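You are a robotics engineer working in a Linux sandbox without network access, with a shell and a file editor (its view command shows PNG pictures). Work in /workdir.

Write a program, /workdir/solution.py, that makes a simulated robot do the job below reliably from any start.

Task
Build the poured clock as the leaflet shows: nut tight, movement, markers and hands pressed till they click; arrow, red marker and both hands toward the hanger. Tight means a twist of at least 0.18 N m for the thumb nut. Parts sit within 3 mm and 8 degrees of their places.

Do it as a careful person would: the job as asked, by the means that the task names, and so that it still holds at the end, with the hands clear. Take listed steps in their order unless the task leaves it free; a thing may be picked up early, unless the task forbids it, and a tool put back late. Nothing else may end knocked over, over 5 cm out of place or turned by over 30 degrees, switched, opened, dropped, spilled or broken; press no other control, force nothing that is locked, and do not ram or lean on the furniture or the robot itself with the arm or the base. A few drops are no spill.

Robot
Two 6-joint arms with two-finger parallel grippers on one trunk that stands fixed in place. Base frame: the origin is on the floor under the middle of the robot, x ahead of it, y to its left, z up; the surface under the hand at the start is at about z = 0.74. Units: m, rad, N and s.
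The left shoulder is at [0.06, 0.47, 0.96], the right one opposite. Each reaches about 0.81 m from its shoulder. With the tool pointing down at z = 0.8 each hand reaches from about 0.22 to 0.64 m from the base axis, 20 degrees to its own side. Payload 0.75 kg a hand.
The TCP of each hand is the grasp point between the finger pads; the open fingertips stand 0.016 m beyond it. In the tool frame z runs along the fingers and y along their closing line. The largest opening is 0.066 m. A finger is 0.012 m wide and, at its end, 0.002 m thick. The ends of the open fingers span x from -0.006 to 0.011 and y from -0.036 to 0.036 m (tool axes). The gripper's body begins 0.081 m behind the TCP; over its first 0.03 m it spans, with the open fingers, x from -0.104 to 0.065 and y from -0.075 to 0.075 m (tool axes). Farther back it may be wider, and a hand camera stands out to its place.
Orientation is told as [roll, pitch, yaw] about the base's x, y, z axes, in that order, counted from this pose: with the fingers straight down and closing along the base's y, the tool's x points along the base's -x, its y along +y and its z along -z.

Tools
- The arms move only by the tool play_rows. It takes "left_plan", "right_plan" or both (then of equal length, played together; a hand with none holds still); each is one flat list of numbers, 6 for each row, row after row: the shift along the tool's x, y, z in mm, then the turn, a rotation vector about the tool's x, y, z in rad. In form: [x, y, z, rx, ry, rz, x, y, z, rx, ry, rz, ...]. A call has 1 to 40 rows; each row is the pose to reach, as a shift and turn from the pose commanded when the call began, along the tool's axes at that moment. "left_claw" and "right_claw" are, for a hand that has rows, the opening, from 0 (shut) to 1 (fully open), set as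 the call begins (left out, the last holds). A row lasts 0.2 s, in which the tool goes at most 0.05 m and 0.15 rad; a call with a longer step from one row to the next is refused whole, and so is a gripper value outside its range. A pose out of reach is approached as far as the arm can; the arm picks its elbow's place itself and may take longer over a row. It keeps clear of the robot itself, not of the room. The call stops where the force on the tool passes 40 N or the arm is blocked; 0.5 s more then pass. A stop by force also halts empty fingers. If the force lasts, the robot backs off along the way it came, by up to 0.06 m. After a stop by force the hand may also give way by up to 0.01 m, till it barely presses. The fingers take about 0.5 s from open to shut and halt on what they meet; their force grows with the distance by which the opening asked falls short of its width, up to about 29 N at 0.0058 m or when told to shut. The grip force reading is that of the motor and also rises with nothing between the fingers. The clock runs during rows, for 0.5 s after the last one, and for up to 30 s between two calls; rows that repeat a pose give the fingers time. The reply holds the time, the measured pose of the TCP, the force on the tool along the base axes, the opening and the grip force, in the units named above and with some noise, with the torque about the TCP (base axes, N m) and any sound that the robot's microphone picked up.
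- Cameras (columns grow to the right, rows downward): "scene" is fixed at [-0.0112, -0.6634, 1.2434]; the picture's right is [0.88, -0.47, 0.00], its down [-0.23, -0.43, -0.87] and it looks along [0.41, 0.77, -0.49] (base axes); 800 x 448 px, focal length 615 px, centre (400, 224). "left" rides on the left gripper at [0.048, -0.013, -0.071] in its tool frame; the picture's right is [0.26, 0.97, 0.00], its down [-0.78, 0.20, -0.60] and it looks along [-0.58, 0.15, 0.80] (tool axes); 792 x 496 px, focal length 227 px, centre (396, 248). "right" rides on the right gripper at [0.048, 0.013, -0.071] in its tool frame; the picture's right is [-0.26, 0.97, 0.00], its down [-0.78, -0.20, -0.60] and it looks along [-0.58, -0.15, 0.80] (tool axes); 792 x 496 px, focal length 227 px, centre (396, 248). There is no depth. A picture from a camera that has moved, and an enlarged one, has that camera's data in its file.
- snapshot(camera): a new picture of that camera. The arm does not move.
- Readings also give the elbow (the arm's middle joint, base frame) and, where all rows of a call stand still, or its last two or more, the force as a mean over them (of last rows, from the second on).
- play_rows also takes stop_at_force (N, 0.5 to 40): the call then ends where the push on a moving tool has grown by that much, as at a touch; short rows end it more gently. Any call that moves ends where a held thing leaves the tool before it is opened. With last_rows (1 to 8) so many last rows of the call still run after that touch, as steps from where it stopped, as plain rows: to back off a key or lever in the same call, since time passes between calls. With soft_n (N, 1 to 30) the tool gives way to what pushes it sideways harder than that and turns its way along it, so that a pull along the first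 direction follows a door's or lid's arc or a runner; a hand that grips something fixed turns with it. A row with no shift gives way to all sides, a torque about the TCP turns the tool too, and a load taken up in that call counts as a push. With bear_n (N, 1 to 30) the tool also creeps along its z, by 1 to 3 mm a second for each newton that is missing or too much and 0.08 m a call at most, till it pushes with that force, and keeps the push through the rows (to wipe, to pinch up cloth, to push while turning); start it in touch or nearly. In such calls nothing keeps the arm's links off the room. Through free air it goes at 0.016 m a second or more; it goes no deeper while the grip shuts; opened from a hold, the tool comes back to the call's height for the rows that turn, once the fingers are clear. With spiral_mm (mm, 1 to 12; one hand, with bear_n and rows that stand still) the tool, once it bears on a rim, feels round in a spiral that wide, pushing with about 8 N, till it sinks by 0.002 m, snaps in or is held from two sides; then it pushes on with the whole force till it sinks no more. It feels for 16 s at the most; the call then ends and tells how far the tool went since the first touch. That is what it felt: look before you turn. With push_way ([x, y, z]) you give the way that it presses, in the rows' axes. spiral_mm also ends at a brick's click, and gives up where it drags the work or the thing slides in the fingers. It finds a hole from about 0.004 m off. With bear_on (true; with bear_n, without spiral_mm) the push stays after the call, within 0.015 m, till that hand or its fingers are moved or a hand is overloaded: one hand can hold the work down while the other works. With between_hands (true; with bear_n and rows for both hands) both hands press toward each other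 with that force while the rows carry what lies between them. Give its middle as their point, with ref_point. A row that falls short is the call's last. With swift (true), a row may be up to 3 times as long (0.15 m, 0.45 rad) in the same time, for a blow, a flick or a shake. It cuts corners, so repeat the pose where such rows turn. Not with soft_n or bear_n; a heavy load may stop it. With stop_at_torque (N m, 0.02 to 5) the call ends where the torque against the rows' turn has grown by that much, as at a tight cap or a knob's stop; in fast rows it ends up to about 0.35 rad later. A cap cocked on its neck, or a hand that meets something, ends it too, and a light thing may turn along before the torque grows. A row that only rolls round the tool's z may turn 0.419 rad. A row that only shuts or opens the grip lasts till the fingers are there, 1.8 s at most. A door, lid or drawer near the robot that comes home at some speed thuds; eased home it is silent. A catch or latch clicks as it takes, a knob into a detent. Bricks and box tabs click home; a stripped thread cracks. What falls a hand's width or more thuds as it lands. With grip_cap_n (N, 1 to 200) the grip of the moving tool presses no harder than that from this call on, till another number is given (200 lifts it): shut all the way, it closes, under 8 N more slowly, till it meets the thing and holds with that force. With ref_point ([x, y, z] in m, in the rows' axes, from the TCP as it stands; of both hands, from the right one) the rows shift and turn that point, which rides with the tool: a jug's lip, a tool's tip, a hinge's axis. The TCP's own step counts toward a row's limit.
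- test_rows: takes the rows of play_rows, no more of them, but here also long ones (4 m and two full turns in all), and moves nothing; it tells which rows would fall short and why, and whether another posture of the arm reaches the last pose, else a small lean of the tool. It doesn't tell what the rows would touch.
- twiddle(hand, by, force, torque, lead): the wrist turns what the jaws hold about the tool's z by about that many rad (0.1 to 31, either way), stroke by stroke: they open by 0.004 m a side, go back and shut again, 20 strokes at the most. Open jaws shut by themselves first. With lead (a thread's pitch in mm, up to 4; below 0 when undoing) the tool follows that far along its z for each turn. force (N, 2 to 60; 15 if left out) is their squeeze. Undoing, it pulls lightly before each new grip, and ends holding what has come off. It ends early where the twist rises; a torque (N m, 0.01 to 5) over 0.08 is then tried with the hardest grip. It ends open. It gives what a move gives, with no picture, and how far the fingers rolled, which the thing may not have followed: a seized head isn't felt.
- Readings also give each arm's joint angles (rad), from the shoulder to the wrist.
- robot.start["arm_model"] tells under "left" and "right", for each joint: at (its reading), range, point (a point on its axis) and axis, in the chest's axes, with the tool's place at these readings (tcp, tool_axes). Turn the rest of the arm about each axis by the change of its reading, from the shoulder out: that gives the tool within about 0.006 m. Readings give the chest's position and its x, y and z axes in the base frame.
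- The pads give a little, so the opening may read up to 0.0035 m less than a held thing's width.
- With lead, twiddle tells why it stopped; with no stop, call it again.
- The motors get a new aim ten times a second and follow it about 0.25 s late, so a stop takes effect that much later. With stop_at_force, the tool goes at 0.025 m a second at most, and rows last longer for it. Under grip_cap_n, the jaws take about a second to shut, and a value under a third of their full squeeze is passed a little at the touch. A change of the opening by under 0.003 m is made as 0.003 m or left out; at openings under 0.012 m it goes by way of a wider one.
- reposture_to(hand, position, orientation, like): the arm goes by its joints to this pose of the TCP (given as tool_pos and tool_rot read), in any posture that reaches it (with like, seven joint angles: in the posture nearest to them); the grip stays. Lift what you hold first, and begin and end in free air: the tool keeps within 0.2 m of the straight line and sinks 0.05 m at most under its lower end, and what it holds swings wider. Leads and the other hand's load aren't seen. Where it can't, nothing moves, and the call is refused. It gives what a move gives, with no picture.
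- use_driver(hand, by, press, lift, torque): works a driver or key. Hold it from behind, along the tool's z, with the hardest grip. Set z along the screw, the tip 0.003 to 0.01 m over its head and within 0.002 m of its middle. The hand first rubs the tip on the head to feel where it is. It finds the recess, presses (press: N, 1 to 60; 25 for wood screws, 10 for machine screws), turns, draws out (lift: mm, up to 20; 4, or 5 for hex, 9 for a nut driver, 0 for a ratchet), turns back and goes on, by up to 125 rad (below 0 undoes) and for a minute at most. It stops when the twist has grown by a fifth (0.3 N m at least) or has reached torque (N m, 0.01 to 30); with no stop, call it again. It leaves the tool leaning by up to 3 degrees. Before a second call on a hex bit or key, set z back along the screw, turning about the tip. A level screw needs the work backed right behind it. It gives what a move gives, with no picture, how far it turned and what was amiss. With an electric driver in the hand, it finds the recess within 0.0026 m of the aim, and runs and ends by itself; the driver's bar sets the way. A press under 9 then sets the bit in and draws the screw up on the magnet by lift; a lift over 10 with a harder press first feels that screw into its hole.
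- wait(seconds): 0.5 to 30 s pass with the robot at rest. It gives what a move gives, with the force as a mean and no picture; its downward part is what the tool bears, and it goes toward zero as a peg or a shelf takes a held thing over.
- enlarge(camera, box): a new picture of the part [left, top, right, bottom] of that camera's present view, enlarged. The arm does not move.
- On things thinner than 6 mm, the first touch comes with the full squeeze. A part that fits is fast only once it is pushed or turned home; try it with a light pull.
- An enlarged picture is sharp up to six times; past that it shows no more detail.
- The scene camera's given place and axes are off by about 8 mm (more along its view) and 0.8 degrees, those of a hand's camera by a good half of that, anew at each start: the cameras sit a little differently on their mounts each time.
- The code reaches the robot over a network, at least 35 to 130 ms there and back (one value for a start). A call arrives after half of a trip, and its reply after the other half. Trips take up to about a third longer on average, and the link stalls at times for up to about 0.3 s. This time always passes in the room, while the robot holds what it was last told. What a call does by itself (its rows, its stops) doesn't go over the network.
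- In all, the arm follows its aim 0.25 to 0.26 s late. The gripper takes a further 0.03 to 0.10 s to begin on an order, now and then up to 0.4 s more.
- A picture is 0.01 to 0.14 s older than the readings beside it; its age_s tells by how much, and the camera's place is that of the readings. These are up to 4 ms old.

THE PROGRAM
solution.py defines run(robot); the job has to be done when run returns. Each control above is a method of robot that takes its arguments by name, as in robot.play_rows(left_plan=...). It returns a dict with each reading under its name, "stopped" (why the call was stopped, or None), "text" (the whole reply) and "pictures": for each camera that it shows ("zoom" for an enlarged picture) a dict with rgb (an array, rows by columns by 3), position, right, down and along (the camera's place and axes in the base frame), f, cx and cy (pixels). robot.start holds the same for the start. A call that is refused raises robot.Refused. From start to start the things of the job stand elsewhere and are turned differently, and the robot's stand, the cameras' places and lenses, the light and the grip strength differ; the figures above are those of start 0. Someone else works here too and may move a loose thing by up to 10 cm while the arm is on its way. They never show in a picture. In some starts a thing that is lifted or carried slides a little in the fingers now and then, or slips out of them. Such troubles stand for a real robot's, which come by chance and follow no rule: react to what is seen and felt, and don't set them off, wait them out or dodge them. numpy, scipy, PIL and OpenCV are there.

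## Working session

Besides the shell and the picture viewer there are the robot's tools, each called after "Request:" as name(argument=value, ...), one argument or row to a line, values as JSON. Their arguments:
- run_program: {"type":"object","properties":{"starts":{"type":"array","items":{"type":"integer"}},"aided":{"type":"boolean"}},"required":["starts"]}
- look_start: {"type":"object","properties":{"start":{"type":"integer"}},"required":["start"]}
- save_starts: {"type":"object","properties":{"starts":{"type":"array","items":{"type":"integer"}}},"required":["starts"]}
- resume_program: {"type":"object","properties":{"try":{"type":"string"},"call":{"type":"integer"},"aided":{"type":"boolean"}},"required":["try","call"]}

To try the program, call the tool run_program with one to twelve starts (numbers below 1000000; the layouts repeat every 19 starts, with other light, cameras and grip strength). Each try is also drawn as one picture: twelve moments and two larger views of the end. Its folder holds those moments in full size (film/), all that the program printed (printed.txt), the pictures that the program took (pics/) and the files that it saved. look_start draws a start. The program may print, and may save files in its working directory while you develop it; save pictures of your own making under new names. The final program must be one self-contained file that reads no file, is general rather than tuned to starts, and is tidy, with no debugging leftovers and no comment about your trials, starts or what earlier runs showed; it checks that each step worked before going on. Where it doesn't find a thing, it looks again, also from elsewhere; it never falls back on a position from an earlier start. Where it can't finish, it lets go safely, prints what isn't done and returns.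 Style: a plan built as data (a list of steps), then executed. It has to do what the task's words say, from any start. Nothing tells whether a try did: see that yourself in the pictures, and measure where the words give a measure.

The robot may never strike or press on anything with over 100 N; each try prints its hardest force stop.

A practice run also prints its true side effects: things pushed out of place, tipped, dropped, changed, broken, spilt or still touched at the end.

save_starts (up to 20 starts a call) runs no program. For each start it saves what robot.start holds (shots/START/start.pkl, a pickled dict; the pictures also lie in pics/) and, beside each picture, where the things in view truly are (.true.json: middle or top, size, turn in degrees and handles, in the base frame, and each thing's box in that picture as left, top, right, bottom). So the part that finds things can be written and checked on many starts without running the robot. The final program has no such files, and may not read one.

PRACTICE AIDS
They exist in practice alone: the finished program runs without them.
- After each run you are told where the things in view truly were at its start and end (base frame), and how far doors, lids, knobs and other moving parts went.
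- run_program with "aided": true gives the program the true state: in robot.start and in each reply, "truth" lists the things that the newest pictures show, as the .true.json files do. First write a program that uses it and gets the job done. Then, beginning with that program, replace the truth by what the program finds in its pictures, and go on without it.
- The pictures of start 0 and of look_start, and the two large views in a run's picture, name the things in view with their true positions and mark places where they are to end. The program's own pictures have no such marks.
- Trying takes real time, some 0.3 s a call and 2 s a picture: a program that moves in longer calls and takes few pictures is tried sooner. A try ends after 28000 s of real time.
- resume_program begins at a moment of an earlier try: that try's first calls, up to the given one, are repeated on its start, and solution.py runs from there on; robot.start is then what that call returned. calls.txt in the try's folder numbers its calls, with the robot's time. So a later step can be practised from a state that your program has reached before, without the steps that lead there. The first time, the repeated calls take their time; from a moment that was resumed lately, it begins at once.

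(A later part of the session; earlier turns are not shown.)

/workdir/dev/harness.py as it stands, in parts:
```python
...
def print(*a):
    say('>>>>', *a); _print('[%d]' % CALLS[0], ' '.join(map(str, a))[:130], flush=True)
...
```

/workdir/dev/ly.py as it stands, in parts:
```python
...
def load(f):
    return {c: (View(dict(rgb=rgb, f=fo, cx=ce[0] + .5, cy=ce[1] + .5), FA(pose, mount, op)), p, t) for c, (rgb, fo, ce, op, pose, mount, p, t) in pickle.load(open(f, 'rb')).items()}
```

```bash
cd /workdir && grep -v 'out of reach' runs/057_start78/log.txt | grep -v recovered | cut -c1-130 | head -50; cat > /tmp/a.py <<'EOF'
import pickle
log=pickle.load(open('/workdir/runs/057_start78/log.pkl','rb'))
for l in log:
    if 586<=l[0]<=618 and 'left_tool_pos' in l[3]:
        r=l[3]; print(l[0], r['left_tool_pos'], r['left_joint angles'][-1], r['left_force'], r['left_ft_torque'][2], r['left_width'], r['left_gripper_force'], r.get('heard'))
EOF
python3 /tmp/a.py
```

```text
[581 0s] ==== STEP 21 press on the hour hand
[584 797s]     dial [326.6  60.1 769. ] h28.7 t0.5 | [-0.8 -1.  -2.8] mm [ 0.5  0.  -0.9] deg n359
[584 797s]    HAND hour hand amiss 9.0 clear 4.5
[588 802s]    take [-1.   1.1  0.2] mm [0.4 0.3 0. ] deg F[-0.1, -1.0, 0.3] w15.5
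[592 805s] >>>> press on the hour hand: the hour hand had to be turned
[596 809s]     dial [326.6  59.5 769.2] h28.6 t0.4 | [ 0.  -0.6  0.1] mm [ 0.4 -0.  -0.1] deg n366
[596 809s]    HAND hour hand amiss 9.0 clear 4.5
[600 814s]    take [ 1.   0.1 -0.4] mm [0.3 0.2 0.1] deg F[0.9, -2.4, 0.1] w15.8
[604 817s] >>>> press on the hour hand: the hour hand had to be turned
[608 820s]     dial [326.6  59.3 769.2] h28.6 t0.4 | [ 0.1 -0.1 -0. ] mm [0.4 0.  0. ] deg n363
[608 820s]    HAND hour hand amiss 9.0 clear 4.5
[613 826s]    take [ 0.2  0.5 -0.8] mm [-0.3  0.6 -0.2] deg F[2.1, -2.3, -0.9] w15.8
[617 829s] >>>> press on the hour hand: the hour hand had to be turned
[621 833s]     dial [325.8  60.3 769.3] h28.7 t0.4 | [-0.8  1.   0.1] mm [0.4 0.  0.1] deg n364
[621 833s]    HAND hour hand amiss 9.0 clear 4.5
[625 838s]    take [ 0.  -0.8  1. ] mm [0.1 0.1 0.1] deg F[-4.1, 5.3, 0.1] w15.5
[629 841s] >>>> press on the hour hand: the hour hand had to be turned
[633 844s]     dial [325.5  59.3 769.1] h28.8 t0.4 | [-0.3 -1.1 -0.2] mm [ 0.4 -0.   0.1] deg n358
[633 844s]    HAND hour hand amiss 9.0 clear 4.5
[637 849s]    take [0.2 0.8 0.5] mm [ 0.1 -0.  -0.1] deg F[3.5, -6.8, 2.5] w15.5
[641 853s] >>>> press on the hour hand: the hour hand had to be turned
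[645 856s]     dial [325.4  59.4 768.9] h28.9 t0.4 | [-0.1  0.1 -0.2] mm [0.4 0.  0.1] deg n365
[645 856s]    HAND hour hand amiss 9.0 clear 4.5
[649 861s]    take [ 1.2  0.3 -0.9] mm [0.4 0.1 0.3] deg F[3.5, -5.7, 0.3] w15.5
[653 864s] >>>> press on the hour hand: the hour hand had to be turned
[657 868s]     dial [326.1  59.4 769.2] h28.9 t0.4 | [0.7 0.1 0.3] mm [ 0.4 -0.   0. ] deg n365
[657 868s]    HAND hour hand amiss 9.0 clear 4.5
[661 872s]    take [ 1.3 -0.4 -0.3] mm [-0.   0.1  0.1] deg F[1.1, -0.3, -0.6] w15.8
[665 876s] >>>> press on the hour hand: the hour hand had to be turned
[669 879s]     dial [325.9  59.4 769. ] h29.0 t0.3 | [-0.1 -0.  -0.2] mm [0.3 0.  0.1] deg n365
[669 879s]    HAND hour hand amiss 9.0 clear 4.5
[678 888s]    take [ 0.5 -0.1  0.1] mm [0.1 0.6 0.1] deg F[1.3, -0.5, 0.3] w15.5
[682 891s] >>>> press on the hour hand: the hour hand had to be turned
[686 894s]     dial [325.8  58.9 769.2] h29.0 t0.4 | [-0.2 -0.5  0.2] mm [0.4 0.  0.1] deg n364
[686 894s]    HAND hour hand amiss 9.0 clear 4.5
[690 899s]    take [ 0.2  0.5 -2. ] mm [0.3 0.2 0.1] deg F[-0.3, 0.1, -0.8] w15.5
[694 902s] >>>> press on the hour hand: the hour hand had to be turned
[698 906s]     dial [325.8  59.1 769. ] h29.0 t0.4 | [ 0.1  0.2 -0.2] mm [ 0.4 -0.  -0.1] deg n364
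[698 906s]    HAND hour hand amiss 9.0 clear 4.5
[703 912s]    take [ 0.9 -0.3  1.8] mm [-0.4  0.4  0. ] deg F[-0.5, -0.8, -0.3] w15.8
[707 915s] >>>> press on the hour hand: the hour hand had to be turned
[709 917s] FAILED
[710 920s] >>>> end; sim 920 real 235 s
586 [0.3357, 0.058, 0.8047] 0.244 [0.6, -1.6, 1.9] 0.13 0.0316 0.0 None
587 [0.3353, 0.0589, 0.8042] 0.241 [-2.4, 4.4, -1.5] -0.08 0.0316 0.0 None
588 [0.3355, 0.0586, 0.8043] 0.241 [-0.1, -1.0, 0.3] 0.06 0.0155 33.1 None
589 [0.3356, 0.0586, 0.8041] 0.241 [1.1, -2.3, 14.0] 0.02 0.0155 33.3 None
590 [0.3343, 0.0587, 0.8031] 0.581 [-1.0, 1.4, 11.6] -0.21 0.0161 32.8 None
591 [0.3333, 0.0603, 0.8025] 0.414 [-1.8, 2.0, 12.9] 0.27 0.0152 33.2 None
592 [0.333, 0.0606, 0.8027] 0.41 [0.6, -0.8, 0.1] -0.08 0.0152 33.4 None
593 [0.3337, 0.0603, 0.8027] 0.412 [1.9, -4.4, -1.8] 0.02 0.0301 0.0 None
594 [0.3346, 0.0589, 0.8645] 0.408 [-0.3, -0.1, -4.2] 0.07 0.0301 0.0 None
595 [0.3798, 0.0682, 0.9142] 0.047 [-6.3, 8.3, -1.9] 0.03 0.0301 0.1 None
597 [0.3331, 0.0549, 0.8256] 0.244 [1.0, -0.7, 2.7] -0.06 0.0332 0.0 None
598 [0.3372, 0.0572, 0.8045] 0.244 [0.9, -1.1, 2.2] 0.1 0.0332 0.1 None
599 [0.3377, 0.0573, 0.8039] 0.243 [-0.2, 0.9, -1.2] -0.01 0.0332 0.0 None
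600 [0.3375, 0.057, 0.8039] 0.241 [0.9, -2.4, 0.1] 0.03 0.0158 33.2 None
601 [0.3376, 0.057, 0.8037] 0.241 [-2.7, 4.8, 12.4] 0.03 0.0158 33.1 None
602 [0.336, 0.058, 0.8032] 0.576 [-0.4, -0.4, 14.0] -0.34 0.0167 33.1 None
603 [0.3361, 0.0584, 0.8023] 0.401 [-4.8, 4.4, 11.8] 0.03 0.0161 32.9 None
604 [0.336, 0.0585, 0.8025] 0.4 [1.0, -2.4, -0.7] 0.01 0.0161 33.1 None
605 [0.337, 0.058, 0.8026] 0.4 [4.1, -4.7, -1.5] 0.02 0.0301 0.0 None
606 [0.3369, 0.0578, 0.8617] 0.398 [-0.2, 0.4, -4.5] 0.06 0.0301 0.1 None
607 [0.3781, 0.0676, 0.9138] 0.052 [-7.2, 8.5, -1.5] 0.05 0.0301 0.0 None
609 [0.3354, 0.0559, 0.8264] 0.243 [0.2, -2.0, 2.5] -0.1 0.0329 0.1 None
610 [0.3386, 0.0587, 0.8047] 0.241 [1.2, -0.9, 3.2] 0.05 0.0329 0.0 None
611 [0.3363, 0.057, 0.8032] 0.227 [-1.9, 5.0, 2.7] 0.07 0.0329 0.1 None
612 [0.3361, 0.057, 0.8033] 0.225 [2.2, -2.0, -1.0] -0.03 0.0329 0.1 None
613 [0.3368, 0.0573, 0.8034] 0.225 [2.1, -2.3, -0.9] -0.07 0.0158 33.3 None
614 [0.3371, 0.0573, 0.8033] 0.225 [0.8, -1.8, 12.1] 0.04 0.0158 33.0 None
615 [0.3357, 0.0582, 0.8025] 0.564 [-2.4, 5.0, 10.7] -0.41 0.0167 32.7 None
616 [0.3358, 0.0589, 0.802] 0.387 [-3.2, 3.0, 10.4] 0.05 0.0158 33.1 None
617 [0.3348, 0.0597, 0.8029] 0.384 [-5.7, 8.6, -0.5] -0.02 0.0158 32.9 None
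618 [0.3357, 0.0587, 0.8029] 0.384 [-2.0, 3.9, -1.9] 0.01 0.0298 0.1 None
```

```bash
cd /workdir && ls && wc -l src/*.py dev/*.py && cat dev/x.py && cat build.sh
```

```text
__pycache__
an1.py
an2.py
an3.py
an4.py
an5.py
an6.py
an6b.py
an6c.py
an7.py
build.sh
dev
mont.py
pics
runs
shots
solution.py
solution_clean_v8.py
src
src_v1
src_v2
src_v3
src_v4
src_v5
src_v6
src_v7
src_v8
src_v9a
start0
survey.py
t1.py
t2.py
   118 src/a_geom.py
   305 src/c_view.py
   196 src/d1_dial.py
   181 src/d2_things.py
   332 src/e_arm.py
   261 src/f_cell.py
   336 src/g_steps.py
   535 src/h_parts.py
    51 src/z_plan.py
    27 dev/band.py
    72 dev/base.py
    22 dev/dims.py
    19 dev/e1.py
    24 dev/e2.py
    18 dev/e3.py
    35 dev/e4.py
    15 dev/e5.py
    20 dev/e6.py
    29 dev/h1.py
    18 dev/h2.py
    26 dev/h3.py
    12 dev/h4.py
   243 dev/harness.py
     6 dev/ly.py
    21 dev/o.py
    22 dev/off.py
    17 dev/presses.py
    35 dev/r.py
     4 dev/t.py
    16 dev/t1.py
    30 dev/t2.py
    14 dev/t3.py
    21 dev/t4.py
    13 dev/t5.py
    34 dev/unused.py
    31 dev/viz.py
    15 dev/x.py
    17 dev/x1.py
    16 dev/x10.py
    21 dev/x11.py
    12 dev/x12.py
    14 dev/x13.py
    30 dev/x14.py
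    41 dev/x2.py
    16 dev/x3.py
    24 dev/x4.py
    26 dev/x5.py
    17 dev/x6.py
    26 dev/x7.py
    15 dev/x8.py
    17 dev/x9.py
  3466 total
def experiment(robot):
    LIMIT[0] = 1400
    if robot.start['clock'] > 700:
        cell = restore(robot, '054_start78', 560, now=581); LAST['cell'] = cell; cell.snaps += 1
        go_on(cell, 21)
        return
    cell = restore(robot, '054_start79', 119, now=164); LAST['cell'] = cell
    cell.parts = []
    after(Cell, 'let_go')(lambda r, cell, arm, *a: (arm.look(), say('TRUTH', truth('nut'))))
    first = [True]; mounted = is_mounted
    def once(cell, *a):
        if first: first.pop(); cell.setbacks = 1
        return mounted(cell, *a)
    globals()['is_mounted'] = once
    go_on(cell, 7, 9)
#!/bin/bash
# ./build.sh            -> final solution.py
# ./build.sh dev/x.py   -> solution.py with harness + experiment
cd /workdir
if [ -z "$1" ]; then cat src/*.py > solution.py; else cat src/*.py dev/harness.py "$@" > solution.py; fi
python3 -m py_compile solution.py && wc -l solution.py
```

```bash
cd /workdir && cat src/h_parts.py
```

```text
# ---------------------------------------------------------------- finding and taking the small parts

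LEAFLET = 0.62
CENTRE = np.zeros(3)
ANGLES = np.arange(-110, 111, 10) * DEG
PITCHES = np.arange(0, 37, 4) * DEG
# A hand's hub has eight flats, at these angles from its blade; held anywhere else, it rolls in the fingers.
FLATS = np.arange(-157.5, 180, 45) * DEG


def survey(cell, spot, sought):
    """Looks down on a spot and notes the loose parts that lie round it, on the table or on the dial."""
    for arm in (cell.right, cell.left):
        try:
            pose = viewing_pose(arm, spot, 0.3, -0.6 * outward(arm, spot))
            break
        except Trouble:
            continue
    else:
        return
    travel(cell.use(arm), pose, opening=arm.FULL_OPENING)
    view, middle = arm.look(spot, 0.14), cell.dial[:3, 3]
    fallen = sought if cell.setbacks and not sought.pointed else None
    found = [(kind, pose) for kind, pose in parts_in(view, KINDS, spot, 0.2, fallen) if not hides(cell.dial, view, pose[:3, 3])]
    if length(spot[:2] - middle[:2]) < 0.2 and cell.setbacks:
        found += [(kind, pose) for kind, pose in parts_in(view, KINDS, middle, 0.11, fallen) if loose_on_dial(cell, pose)]
    for kind, pose in found:
        forget(cell, pose)
        cell.parts.append((kind, pose))


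def loose_on_dial(cell, pose):
    place = apply(inverse(cell.dial), pose[:3, 3])
    mounts = np.array([CENTRE, *cell.filled])
    return length(place[:2]) < DIAL_RADIUS and length(mounts[:, :2] - place[:2]).min() > 6 * MM


def hides(dial, view, point):
    """Whether a point on the table is behind the dial, so that what is seen there stands on the dial."""
    return length(view.on_plane(view.project(point), dial[2, 3]) - dial[:3, 3]) < DIAL_RADIUS


def forget(cell, pose):
    cell.parts = [(kind, other) for kind, other in cell.parts if length((other - pose)[:2, 3]) > 14 * MM]


def is_real(cell, kind, pose):
    """Tells a part near the leaflet from a printed one by a look from another side."""
    if pose[0, 3] < LEAFLET - 0.06:
        return True
    arm = cell.use(cell.right)
    try:
        travel(arm, viewing_pose(arm, pose[:3, 3], 0.25, 0.0, 50 * DEG))
    except Trouble:
        return False
    view = arm.look(pose[:3, 3], 0.05)
    return bool(kind.fit_fallen(view, apply(pose, kind.height / 2 * UP)) if tilt(pose) else kind.fit(view, pose, 5 * MM))


def find_part(cell, kind):
    """The pose of a loose part of that kind; if none is known, one spot after another is searched."""
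    for _ in range(len(cell.spots) + 1):
        known = [pose for other, pose in cell.parts if other is kind]
        for pose in sorted(known, key=lambda pose: length((pose - cell.dial)[:2, 3]) - tilt(pose)):
            if is_real(cell, kind, pose):
                return pose
            forget(cell, pose)
        cell.spots.append(cell.spots.pop(0))
        survey(cell, cell.spots[-1], kind)
    raise Trouble(f"no {kind.name} is to be found")


def strain(arm, point, angle, pitch):
    """How awkward it is for the arm to work at a point with the fingers so."""
    tool = hand_pose(point, angle, pitch)
    wrist = tool[:3, 3] - 0.2 * tool[:3, 2] - arm.shoulder
    reach = max(length(wrist), length(wrist + 0.08 * UP))
    overhang = 0.104 * np.cos(pitch) - 0.097 * np.sin(pitch)
    if reach > 0.588 or abs(wrap(angle)) > 110 * DEG or overhang > max(LEAFLET - point[0], 0.065):
        return np.inf
    slope = np.arcsin(wrist[2] / length(wrist)) - np.arccos(length(wrist) / 0.606)
    bend = np.arccos((np.cos(slope) * way(bearing(wrist)) + np.sin(slope) * UP) @ tool[:3, 2])
    return (max(reach - 0.555, 0) / 0.02 + (max(0.55 - bend, 0) / 0.12) ** 2 + near_trunk(shifted(tool, [-0.025, 0, 0])) / 0.015
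            + (wrap(angle - bearing(wrist)) / 1.5) ** 2 * (0.3 + 2 * abs(np.sin(pitch))))


def retry_cost(cell, deed, arm, angle):
    """Ways of turning the fingers that were tried for a deed in this step count as dearer."""
    return sum(2 * np.cos(angle - other) ** 8 for *who, other in cell.turns if who == [deed, arm.side])


def crowding(cell, kind, point, angle):
    """How much other loose parts stand in the way of the fingers that open round a part."""
    cost = 0.0
    for other, pose in cell.parts:
        along, across = np.abs(turn_z(-angle) @ (pose[:3, 3] - point))[:2]
        room = np.hypot(max(along - 8 * MM, 0), max(abs(across - kind.radius - 6 * MM) - 6 * MM, 0)) - other.radius
        cost += np.clip(1 - room / (2 * MM), 0, 2.5) ** 2 * (np.hypot(along, across) > 10 * MM)
    return cost


class Hold:
    """The easiest way for an arm to take a part from one pose to another with its fingers at a given pitch."""

    def __init__(self, cell, arm, pitch, kind, start, end, view):
        def at_start(angle):
            point = start[:3, 3]
            return strain(arm, point, angle, pitch) + retry_cost(cell, "pick", arm, angle) + crowding(cell, kind, point, angle)

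        def at_end(angle):
            blind = 0.0 if view is None else max(abs(wrap(angle - view)) - 75 * DEG, 0) / (35 * DEG)
            return strain(arm, end[:3, 3], angle, pitch) + blind ** 2

        def over_blade(angle):
            return kind.pointed * 3.0 * (np.cos(angle - heading(start)) < 0.7)

        self.arm, self.pitch, self.kind = arm, pitch, kind
        if kind.pointed:
            swing = wrap(heading(end) - heading(start))
            self.first = min(heading(start) + FLATS, key=lambda a: at_start(a) + at_end(a + swing) + over_blade(a))
            self.last = self.first + swing
        else:
            self.last = min(ANGLES, key=at_end)
            self.first = min(ANGLES, key=lambda a: at_start(a) + 0.3 * abs(a - self.last))
        self.twist = self.first - heading(start) if kind.pointed else 0.0
        self.cost = at_start(self.first) + at_end(self.last) + over_blade(self.first) + (pitch / (22 * DEG)) ** 2

    def turned(self, pose, angle):
        """A round part counts as pointing the way the fingers do."""
        return pose if self.kind.pointed else pose @ frame(turn_z(angle - heading(pose)))

    def at(self, place):
        return self.turned(place, self.last)

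    def grasp(self, pose):
        height = self.kind.grip + 3 * MM * abs(np.sin(self.pitch))
        return hand_pose(pose[:3, 3] + height * UP, heading(pose) + self.twist, self.pitch)


def plan_hold(cell, arms, kind, start, end, view=None):
    """The easiest hold of all; view is the way in which the camera had best look at the end."""
    return min((Hold(cell, arm, pitch, kind, start, end, view) for arm in arms for pitch in PITCHES), key=lambda hold: hold.cost)


def pick(cell, hold, guess):
    arm, kind = cell.use(hold.arm), hold.kind

    def locate(guess):
        view = arm.look(guess[:3, 3], 0.04)
        seen = kind.fit(view, guess, 4 * MM)
        for pose in [level_at(seen.pose)] if seen else [pose for _, pose in parts_in(view, [kind], guess[:3, 3], 0.03)]:
            return hold.turned(pose, hold.first)
        cell.doubts.append(guess)
        raise Trouble(f"the {kind.name} is no longer where it was")

    forget(cell, guess)
    cell.last_seen = guess
    cell.turns.append(("pick", arm.side, hold.first))
    pose = approach(arm, hold.turned(guess, hold.first), hold.grasp, [0.022], 2 * kind.radius + 11 * MM, locate, CARRY)
    forget(cell, pose)
    take(arm, hold.grasp(pose), 2 * kind.radius, squeeze=kind.squeeze)
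    cell.load = Load(arm, kind.name, kind.shape, pose)
    cell.load.taken[1, 3] = 0


def resting_place(cell):
    """A clear place on the dial's face that both arms reach."""
    return shifted(cell.dial, -0.042 * way(outward(cell.right, cell.dial[:3, 3])))


def tip_onto_dial(cell, kind, release):
    """Turns the held part as a tool pose has it, lowers it till it touches the dial and lets go."""
    place = release @ cell.load.held
    cell.last_seen = raised(place, cell.dial[2, 3] - apply(place, kind.hull.corners)[:, 2].min())
    cell.put_down(cell.last_seen)


def turn_up(cell, kind, pose):
    """Takes a part across its axis, swings it up and lets it drop onto its foot; tells whether the arms can do so."""
    middle, stop, swing = apply(pose, kind.height / 2 * UP), resting_place(cell)[:3, 3], min(tilt(pose), 56 * DEG)

    def grasp_for(pose):
        return hand_pose(apply(pose, kind.height / 2 * UP), first, pitch) @ frame(place=2.5 * MM * UP)

    def locate(guess):
        seen = fit_placed(arm.look(guess[:3, 3], 0.04), [kind.hull], guess, [3, 3, 2, 1, 1, 2], 3 * MM)
        return seen.pose if seen.quality > 0.6 else guess

    options = []
    for arm, sense, pitch, last in itertools.product(cell.arms, (1, -1), np.arange(-24, 41, 4) * DEG, ANGLES):
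        first, end = bearing(sense * pose[:3, 2]), pitch + sense * swing
        if -25 * DEG < end < 41 * DEG:
            cost = strain(arm, middle, first, pitch) + strain(arm, stop, last, end) + 2 * (pitch ** 2 + end ** 2)
            options.append((cost + retry_cost(cell, "swing", arm, first), arm, first, pitch, hand_pose(stop, last, end)))
    cost, arm, first, pitch, release = min(options, key=lambda option: option[0])
    if cost > 6:
        return False
    cell.turns.append(("swing", arm.side, first))
    pose = approach(cell.use(arm), pose, grasp_for, [0.022], 2 * kind.radius + 12 * MM, locate)
    take(arm, grasp_for(pose), 2 * kind.radius)
    cell.load = Load(arm, kind.name, kind.shape, pose)
    tip_onto_dial(cell, kind, release)
    return True


def turn_over(cell, kind, ring):
    """Lifts a ring off the spindle, stands it on its edge on the dial and lays it down on its other face."""
    stop = resting_place(cell)
    pairs = [[Hold(cell, arm, pitch * DEG, kind, pose, pose, None) for pitch, pose in zip(pitches, (ring, stop))]
             for arm in cell.arms for pitches in ((-40, 45), (45, -40))]
    start, end = min(pairs, key=lambda pair: pair[0].cost + pair[1].cost)
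    pick(cell, start, ring)
    start.arm.move(raised(start.arm.tool, SPINDLE_TOP), pace=0.004, free=False)
    cell.load.origin = start.at(stop)
    tip_onto_dial(cell, kind, hand_pose(stop[:3, 3], end.last, end.pitch))
    turn_up(cell, kind, cell.last_seen @ frame(TOOL_DOWN, kind.height * UP))


def push_over(cell, arm, kind, pose):
    """Pushes a part that lies on its side over onto its foot, or one that lies aslant off what it leans on."""
    middle, axis = apply(pose, kind.height / 2 * UP), pose[:3, 2]
    push = way(bearing(axis if axis[2] > 0.4 else -axis))
    if kind in RINGS and axis[2] <= 0.4:
        clear = way(bearing(middle - cell.dial[:3, 3])) - way(outward(arm, middle))
        push *= np.copysign(1, push @ clear) * cell.choose(kind.name, [1, -1], lambda sense: -sense / 2)
    corners = apply(pose, kind.hull.corners)
    behind, top = ((middle - corners) @ push).max() + 10 * MM, corners[:, 2].max() - max(0.3 * kind.radius, 3.5 * MM)
    start = shifted(arm.tool, [*(middle - behind * push)[:2], top] - apply(arm.tool, PADS))
    arm.move(raised(start, 0.02), start, pace=0.01, opening=0)
    arm.settle(start, PADS, 2 * MM, 1 * MM)
    arm.move(shifted(start, (behind + 4 * MM) * push), pace=0.003, free=False)
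    arm.move(raised(arm.tool, 0.03), pace=0.02)
    cell.last_seen = level(middle + kind.radius * push)


def stand_up(cell, kind, pose):
    """Looks closely at a part that does not stand on its foot, from another side if need be, and sets it right."""
    def effort(arm, angle, pitch):
        return strain(arm, middle, angle, pitch) + (pitch / (15 * DEG)) ** 2 + retry_cost(cell, "look", arm, angle)

    middle, cell.last_seen = apply(pose, kind.height / 2 * UP), None
    forget(cell, pose)
    for _ in range(3):
        arm, angle, pitch = min(itertools.product(cell.arms, ANGLES, PITCHES), key=lambda option: effort(*option))
        if effort(arm, angle, pitch) == np.inf:
            raise Trouble(f"the {kind.name} is out of reach")
        cell.turns.append(("look", arm.side, angle))
        travel(cell.use(arm), hand_pose(middle + 0.04 * UP, angle, pitch), opening=0.05)
        view = arm.look(middle, 0.04)
        for place in [*kind.places(Plan(view, middle, 0.035, 1.25 * MM), 0.5)[:2], middle]:
            seen = kind.fit_fallen(view, place, 0.0 if kind in RINGS else 0.08)
            if seen:
                cell.last_seen, cell.doubts = seen.pose, []
                if kind in RINGS or not turn_up(cell, kind, seen.pose):
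                    push_over(cell, arm, kind, seen.pose)
                return
    cell.doubts = []


def find_standing(cell, kind):
    """The pose of a loose part that stands on its foot; the search begins where the last one was lost.

    A part that seemed to stand when seen from afar, but not from near, counts as aslant."""
    for _ in range(4):
        if cell.last_seen is not None:
            spot = np.array([*cell.last_seen[:2, 3], TRAY])
            cell.spots = [other for other in cell.spots if length(other - spot) > 0.03] + [spot]
            survey(cell, spot, kind)
        pose = find_part(cell, kind)
        if kind.pointed or not tilt(pose) and all(length((pose - doubt)[:2, 3]) > 6 * MM for doubt in cell.doubts):
            return pose
        stand_up(cell, kind, pose)
    raise Trouble(f"the {kind.name} has fallen over")


def has_strayed(cell):
    return length((cell.work - cell.dial)[:2, 3]) > 0.035


def see_clock(cell, view):
    """Finds the mounted dial in a picture; a clock that has been shifted far is set back before the work goes on."""
    see_dial(cell, view)
    if has_strayed(cell) and not cell.setbacks:
        raise Trouble("the clock has been shifted")


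def fetch(cell, kind, place, hover, view=None):
    """Brings a part over a place on the dial; if neither arm reaches both ends, it changes hands on the dial's face."""
    start, end = find_standing(cell, kind), cell.dial @ frame(place=place)
    hold = plan_hold(cell, cell.arms, kind, start, end, view)
    if hold.cost > 6:
        stop = resting_place(cell)
        first, second = plan_hold(cell, [cell.right], kind, start, stop), plan_hold(cell, cell.arms, kind, stop, end, view)
        if first.cost + second.cost + 2 < hold.cost:
            pick(cell, first, start)
            cell.put_down(first.at(stop))
            hold, start = second, stop
    if hold.cost == np.inf:
        forget(cell, start)
        raise Trouble(f"the {kind.name} is out of reach")
    pick(cell, hold, start)

    def look():
        """One picture tells how the part sits in the fingers and where its place is."""
        for _ in range(3):
            seat = hold.at(cell.dial @ frame(place=place))
            if length((cell.load.pose - seat)[:2, 3]) > 10 * MM:
                travel(hold.arm, cell.load.tool_for(raised(seat, hover)), height=CARRY)
            view = hold.arm.look(apply(hold.arm.tool, [0.015, 0, TIP]), 0.045)
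            cell.load.refit(view)
            see_clock(cell, view)
            seat = hold.at(cell.dial @ frame(place=place))
            if length((cell.load.pose - seat)[:2, 3]) < 10 * MM:
                return seat
        raise Trouble("the clock does not stay in its place")
    return look


# ---------------------------------------------------------------- the spindle's parts and the markers

SPINDLE_TOP = 29.5 * MM
NUT_FLATS = 23 * MM


def come_over(cell, place):
    """Brings a hand over a place on the dial, as upright as can be, and looks at it."""
    def effort(arm, angle, pitch):
        change = min(length(apply(arm.tool, PADS) - point) / 0.15, 1) + 0.3 * abs(wrap(angle - looking(arm.tool)))
        return strain(arm, point, angle, pitch) + (pitch / (12 * DEG)) ** 2 + retry_cost(cell, "press", arm, angle) + change

    for _ in range(3):
        point = apply(cell.dial, place)
        arm, angle, pitch = min(itertools.product(cell.arms, ANGLES, PITCHES), key=lambda option: effort(*option))
        travel(cell.use(arm), hand_pose([*point[:2], CARRY], angle, pitch), height=CARRY, opening=0.035)
        view = arm.look(point, 0.055)
        see_clock(cell, view)
        if length(apply(cell.dial, place) - point) < 10 * MM:
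            return view
    raise Trouble("the clock does not stay in its place")


def spot_part(cell, view, kind, place, lifts):
    """Where a part is that sits at a place on the dial, or about so much (mm) higher; None if it is not there."""
    seats = [cell.dial @ frame(place=place + lift * MM * UP) for lift in lifts]
    fits = [fit_placed(view, shaded(kind.shape), seat, [0.8, 0.8, 3, 1, 1, 4], 2 * MM) for seat in seats]
    seen = max(fits, key=lambda fit: fit.quality)
    return seen.pose if seen.quality > 0.5 and kind.colour_fits(seen) else None


def restore_clock(cell):
    """Finds the clock again, and drags it back by its spindle if it has been shifted."""
    look_at_dial(cell)
    if has_strayed(cell):
        arm = come_over(cell, CENTRE).arm
        grasp = shifted(arm.tool, apply(cell.dial, (SPINDLE_TOP - 5 * MM) * UP) - apply(arm.tool, PADS))
        take(arm, grasp, 3.5 * MM)
        arm.move(shifted(grasp, (cell.work - cell.dial)[:3, 3] * [1, 1, 0]), pace=0.008, free=False)
        cell.let_go(arm, 0.03)
        cell.dial = level([*cell.work[:2, 3], cell.dial[2, 3]], heading(cell.dial))
        look_at_dial(cell)


def is_mounted(cell, kind, place, lifts):
    """After some trouble, tells whether the part got to its place all the same."""
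    if not cell.setbacks:
        return False
    restore_clock(cell)
    return spot_part(cell, come_over(cell, place), kind, place, lifts) is not None


def slip_on(cell, kind, rest):
    """Lets a ring down the spindle till it rests about that high over the dial; a nut that falls lower is upside down."""
    place, lifts = rest * UP, [lift for lift in (-7, 0, 3, 7, 11, 15) if rest + lift * MM >= 0]
    if not is_mounted(cell, kind, place, lifts):
        look = fetch(cell, kind, CENTRE, SPINDLE_TOP + 10 * MM)
        load, arm = cell.load, cell.load.arm
        for _ in range(5):
            seat = look()
            goal = load.tool_for(raised(seat, SPINDLE_TOP))
            arm.line_up(goal, load.point, 4 * MM, 0.6 * MM)
            arm.lower(goal, load.point, 3 * MM)
            arm.move(load.tool_for(raised(seat, max(rest - 7 * MM, 1 * MM))), pace=0.004, free=False)
            if load.height_over(seat) < max(rest + 4 * MM, 12 * MM):
                break
            arm.move(raised(arm.tool, SPINDLE_TOP + 6 * MM - load.height_over(seat)), pace=0.01)
        else:
            raise Trouble(f"the {kind.name} does not go down the spindle")
        cell.let_go(arm, load.width + 14 * MM)
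    for _ in range(3):
        view = come_over(cell, place)
        ring = spot_part(cell, view, kind, place, lifts)
        if ring is None:
            raise Trouble(f"the {kind.name} is not on the spindle")
        height = ring[2, 3] - cell.dial[2, 3]
        if height < rest - 4 * MM:
            turn_over(cell, kind, level_at(ring))
            raise Trouble(f"the {kind.name} had to be turned over")
        if height < rest + 2.5 * MM:
            return
        press_on(cell, view.arm, ring[:3, 3] + kind.height * UP, 16 * MM, 6)
    raise Trouble(f"the {kind.name} hangs on the spindle")


def look_at_nut(cell, arm, height):
    """Where the nut is on the spindle, given about how high it stands over the dial."""
    view = arm.look(cell.dial[:3, 3], 0.055)
    see_clock(cell, view)
    nut = spot_part(cell, view, NUT, height * UP, (0, 3, -3))
    if nut is None:
        raise Trouble("the nut is not on the spindle")
    return nut[:3, 3]


def press_movement_back(cell, height):
    """Presses a movement that has come loose home again, through the nut that stands about so high over the dial."""
    arm = come_over(cell, CENTRE).arm
    press_on(cell, arm, look_at_nut(cell, arm, height) + NUT.height * UP, 15 * MM, 22, 30, 38)


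def tighten_nut(cell):
    """Screws the nut down in long strokes of the wrist, pressing on it so that the case holds still."""
    arm, wound = cell.use(cell.left), 2.75

    def over(nut, height=2.5 * MM):
        pose = upright(nut + height * UP, outward(arm, nut))
        joints = arm.posture(pose)
        if joints is None:
            raise Trouble("the nut is out of reach")
        return pose @ frame(turn_z(joints[5] - wound))

    if cell.setbacks:
        restore_clock(cell)
    if cell.snaps - cell.pops < cell.fast:
        press_movement_back(cell, 11.5 * MM)
    travel(cell.use(arm), over(cell.dial[:3, 3], 0.04), opening=0.042)
    nut = look_at_nut(cell, arm, 9 * MM)
    arm.move(over(nut, 3.5 * MM), pace=0.012, opening=0.036)
    friction = []
    for _ in range(14):
        height = nut[2] - cell.dial[2, 3]
        near_seat = height < 5.6 * MM
        arm.settle(over(nut), TIPS, 1.3 * MM, 1.3 * MM)
        arm.grip(0, grip_cap_n=FULL_GRIP)
        if not -1.5 * MM < arm.opening - NUT_FLATS < 4 * MM:
            raise Trouble("the fingers missed the nut")
        arm.push(TIPS, 14)
        if not arm.roll(2 * wound, 0.25 if near_seat else 0.41, stop_at_torque=0.15):
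            friction += [] if near_seat else [arm.twist]
        elif near_seat and arm.joints[5] > -1.9 and nip_up(arm, np.median(friction or [0.15])):
            arm.push(TIPS, 0)
            return cell.let_go(arm, 0.036)
        if arm.opening < NUT_FLATS - 1.5 * MM:
            raise Trouble("the nut slides out of the fingers")
        arm.push(TIPS, 0, opening=0.036)
        arm.roll(arm.joints[5] - wound)
        nut = look_at_nut(cell, arm, max(height - 1 * MM, 4 * MM))
    raise Trouble("the nut does not get tight")


def nip_up(arm, friction):
    """Turns the seated nut in small steps till the twist, less the wrist's friction, is well over what is asked."""
    arm.push(TIPS, 15)
    twists, narrowest = [0.0], arm.opening
    for _ in range(9):
        if arm.opening < NUT_FLATS - 1.5 * MM:
            return False
        arm.roll(0.1)
        twists.append(arm.twist - friction)
        narrowest = min(narrowest, arm.opening)
        slipping = arm.opening > narrowest + 0.7 * MM and max(twists) > 0.25
        if np.mean(twists[-2:]) > 0.29 or twists[-1] > 0.33 or slipping:
            return True
    return np.mean(twists[-4:]) > 0.22


def press_in(cell, kind, place, mouth, hover, view=None):
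    """Sets a part on its pin or shaft, lets go and presses on it till it clicks."""
    if not cell.clicked and not is_mounted(cell, kind, place, (0, 3)):
        set_in(cell, fetch(cell, kind, place, hover, view), mouth)
        load = cell.load
        if kind.pointed:
            press(cell, load.arm, load.point, 20, 28)
        else:
            load.arm.push(load.point, 0)
        cell.let_go(load.arm, load.width + 14 * MM, 0.03)
    for attempt in range(4):
        if cell.clicked:
            break
        if cell.pops and attempt % 2 and not kind.pointed:
            press_movement_back(cell, 4 * MM)
            continue
        view = come_over(cell, place)
        part = spot_part(cell, view, kind, place, (0, 3))
        if part is None:
            cell.last_seen = cell.dial @ frame(place=place)
            raise Trouble(f"the {kind.name} is not in its place")
        press_on(cell, view.arm, part[:3, 3] + (kind.height + 1 * MM) * UP, 9 * MM if kind is HOUR_HAND else 3 * MM, 22, 30, 38)


def press_marker(cell, kind, hour):
    pin = PINS[hour % 12]
    press_in(cell, kind, pin, 6 * MM, 13 * MM, heading(cell.dial) + bearing(pin))
    cell.confirm_click(kind.name)
    cell.filled.append(pin)


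def way_to_twelve(cell, kind, place):
    """The angle by which a hand on the spindle would have to turn to point to twelve."""
    for twist, pitch in ((0, 0), (0, 0.5), (1.4, 0.3), (-1.4, 0.3)):
        view = look_at_dial(cell, twist, pitch)
        hand, clearness = kind.aimed(view, cell.dial @ frame(place=place))
        if clearness > 2.8:
            return wrap(heading(cell.dial) - heading(hand))
    raise Trouble(f"the {kind.name} is not to be seen on the spindle")


def press_hand(cell, kind, seat, mouth):
    """Presses a hand on and checks where it points; if that is not twelve, it is turned by its hub and pressed on again."""
    press_in(cell, kind, seat * UP, mouth, SPINDLE_TOP + 8 * MM - seat)
    amiss = way_to_twelve(cell, kind, seat * UP)
    if abs(amiss) < (4.5 + 0.35 * cell.setbacks) * DEG:
        return cell.confirm_click(kind.name)
    arm, hub, spare = cell.left, apply(cell.dial, seat * UP), np.copysign(0.2, amiss)
    angle = min(heading(cell.dial) - amiss + FLATS, key=lambda angle: abs(wrap(angle + amiss / 2 - outward(arm, hub))))
    grasp = upright(hub + 3.5 * MM * UP, angle)
    travel(arm, raised(grasp, 0.025), opening=2 * kind.radius + 14 * MM)
    take(arm, grasp, 2 * kind.radius)
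    arm.push(TIPS, 8)
    arm.roll(-amiss - spare, 0.3)
    arm.roll(spare)
    arm.push(TIPS, 0)
    press(cell, arm, TIPS, 20, 28)
    raise Trouble(f"the {kind.name} had to be turned")
```

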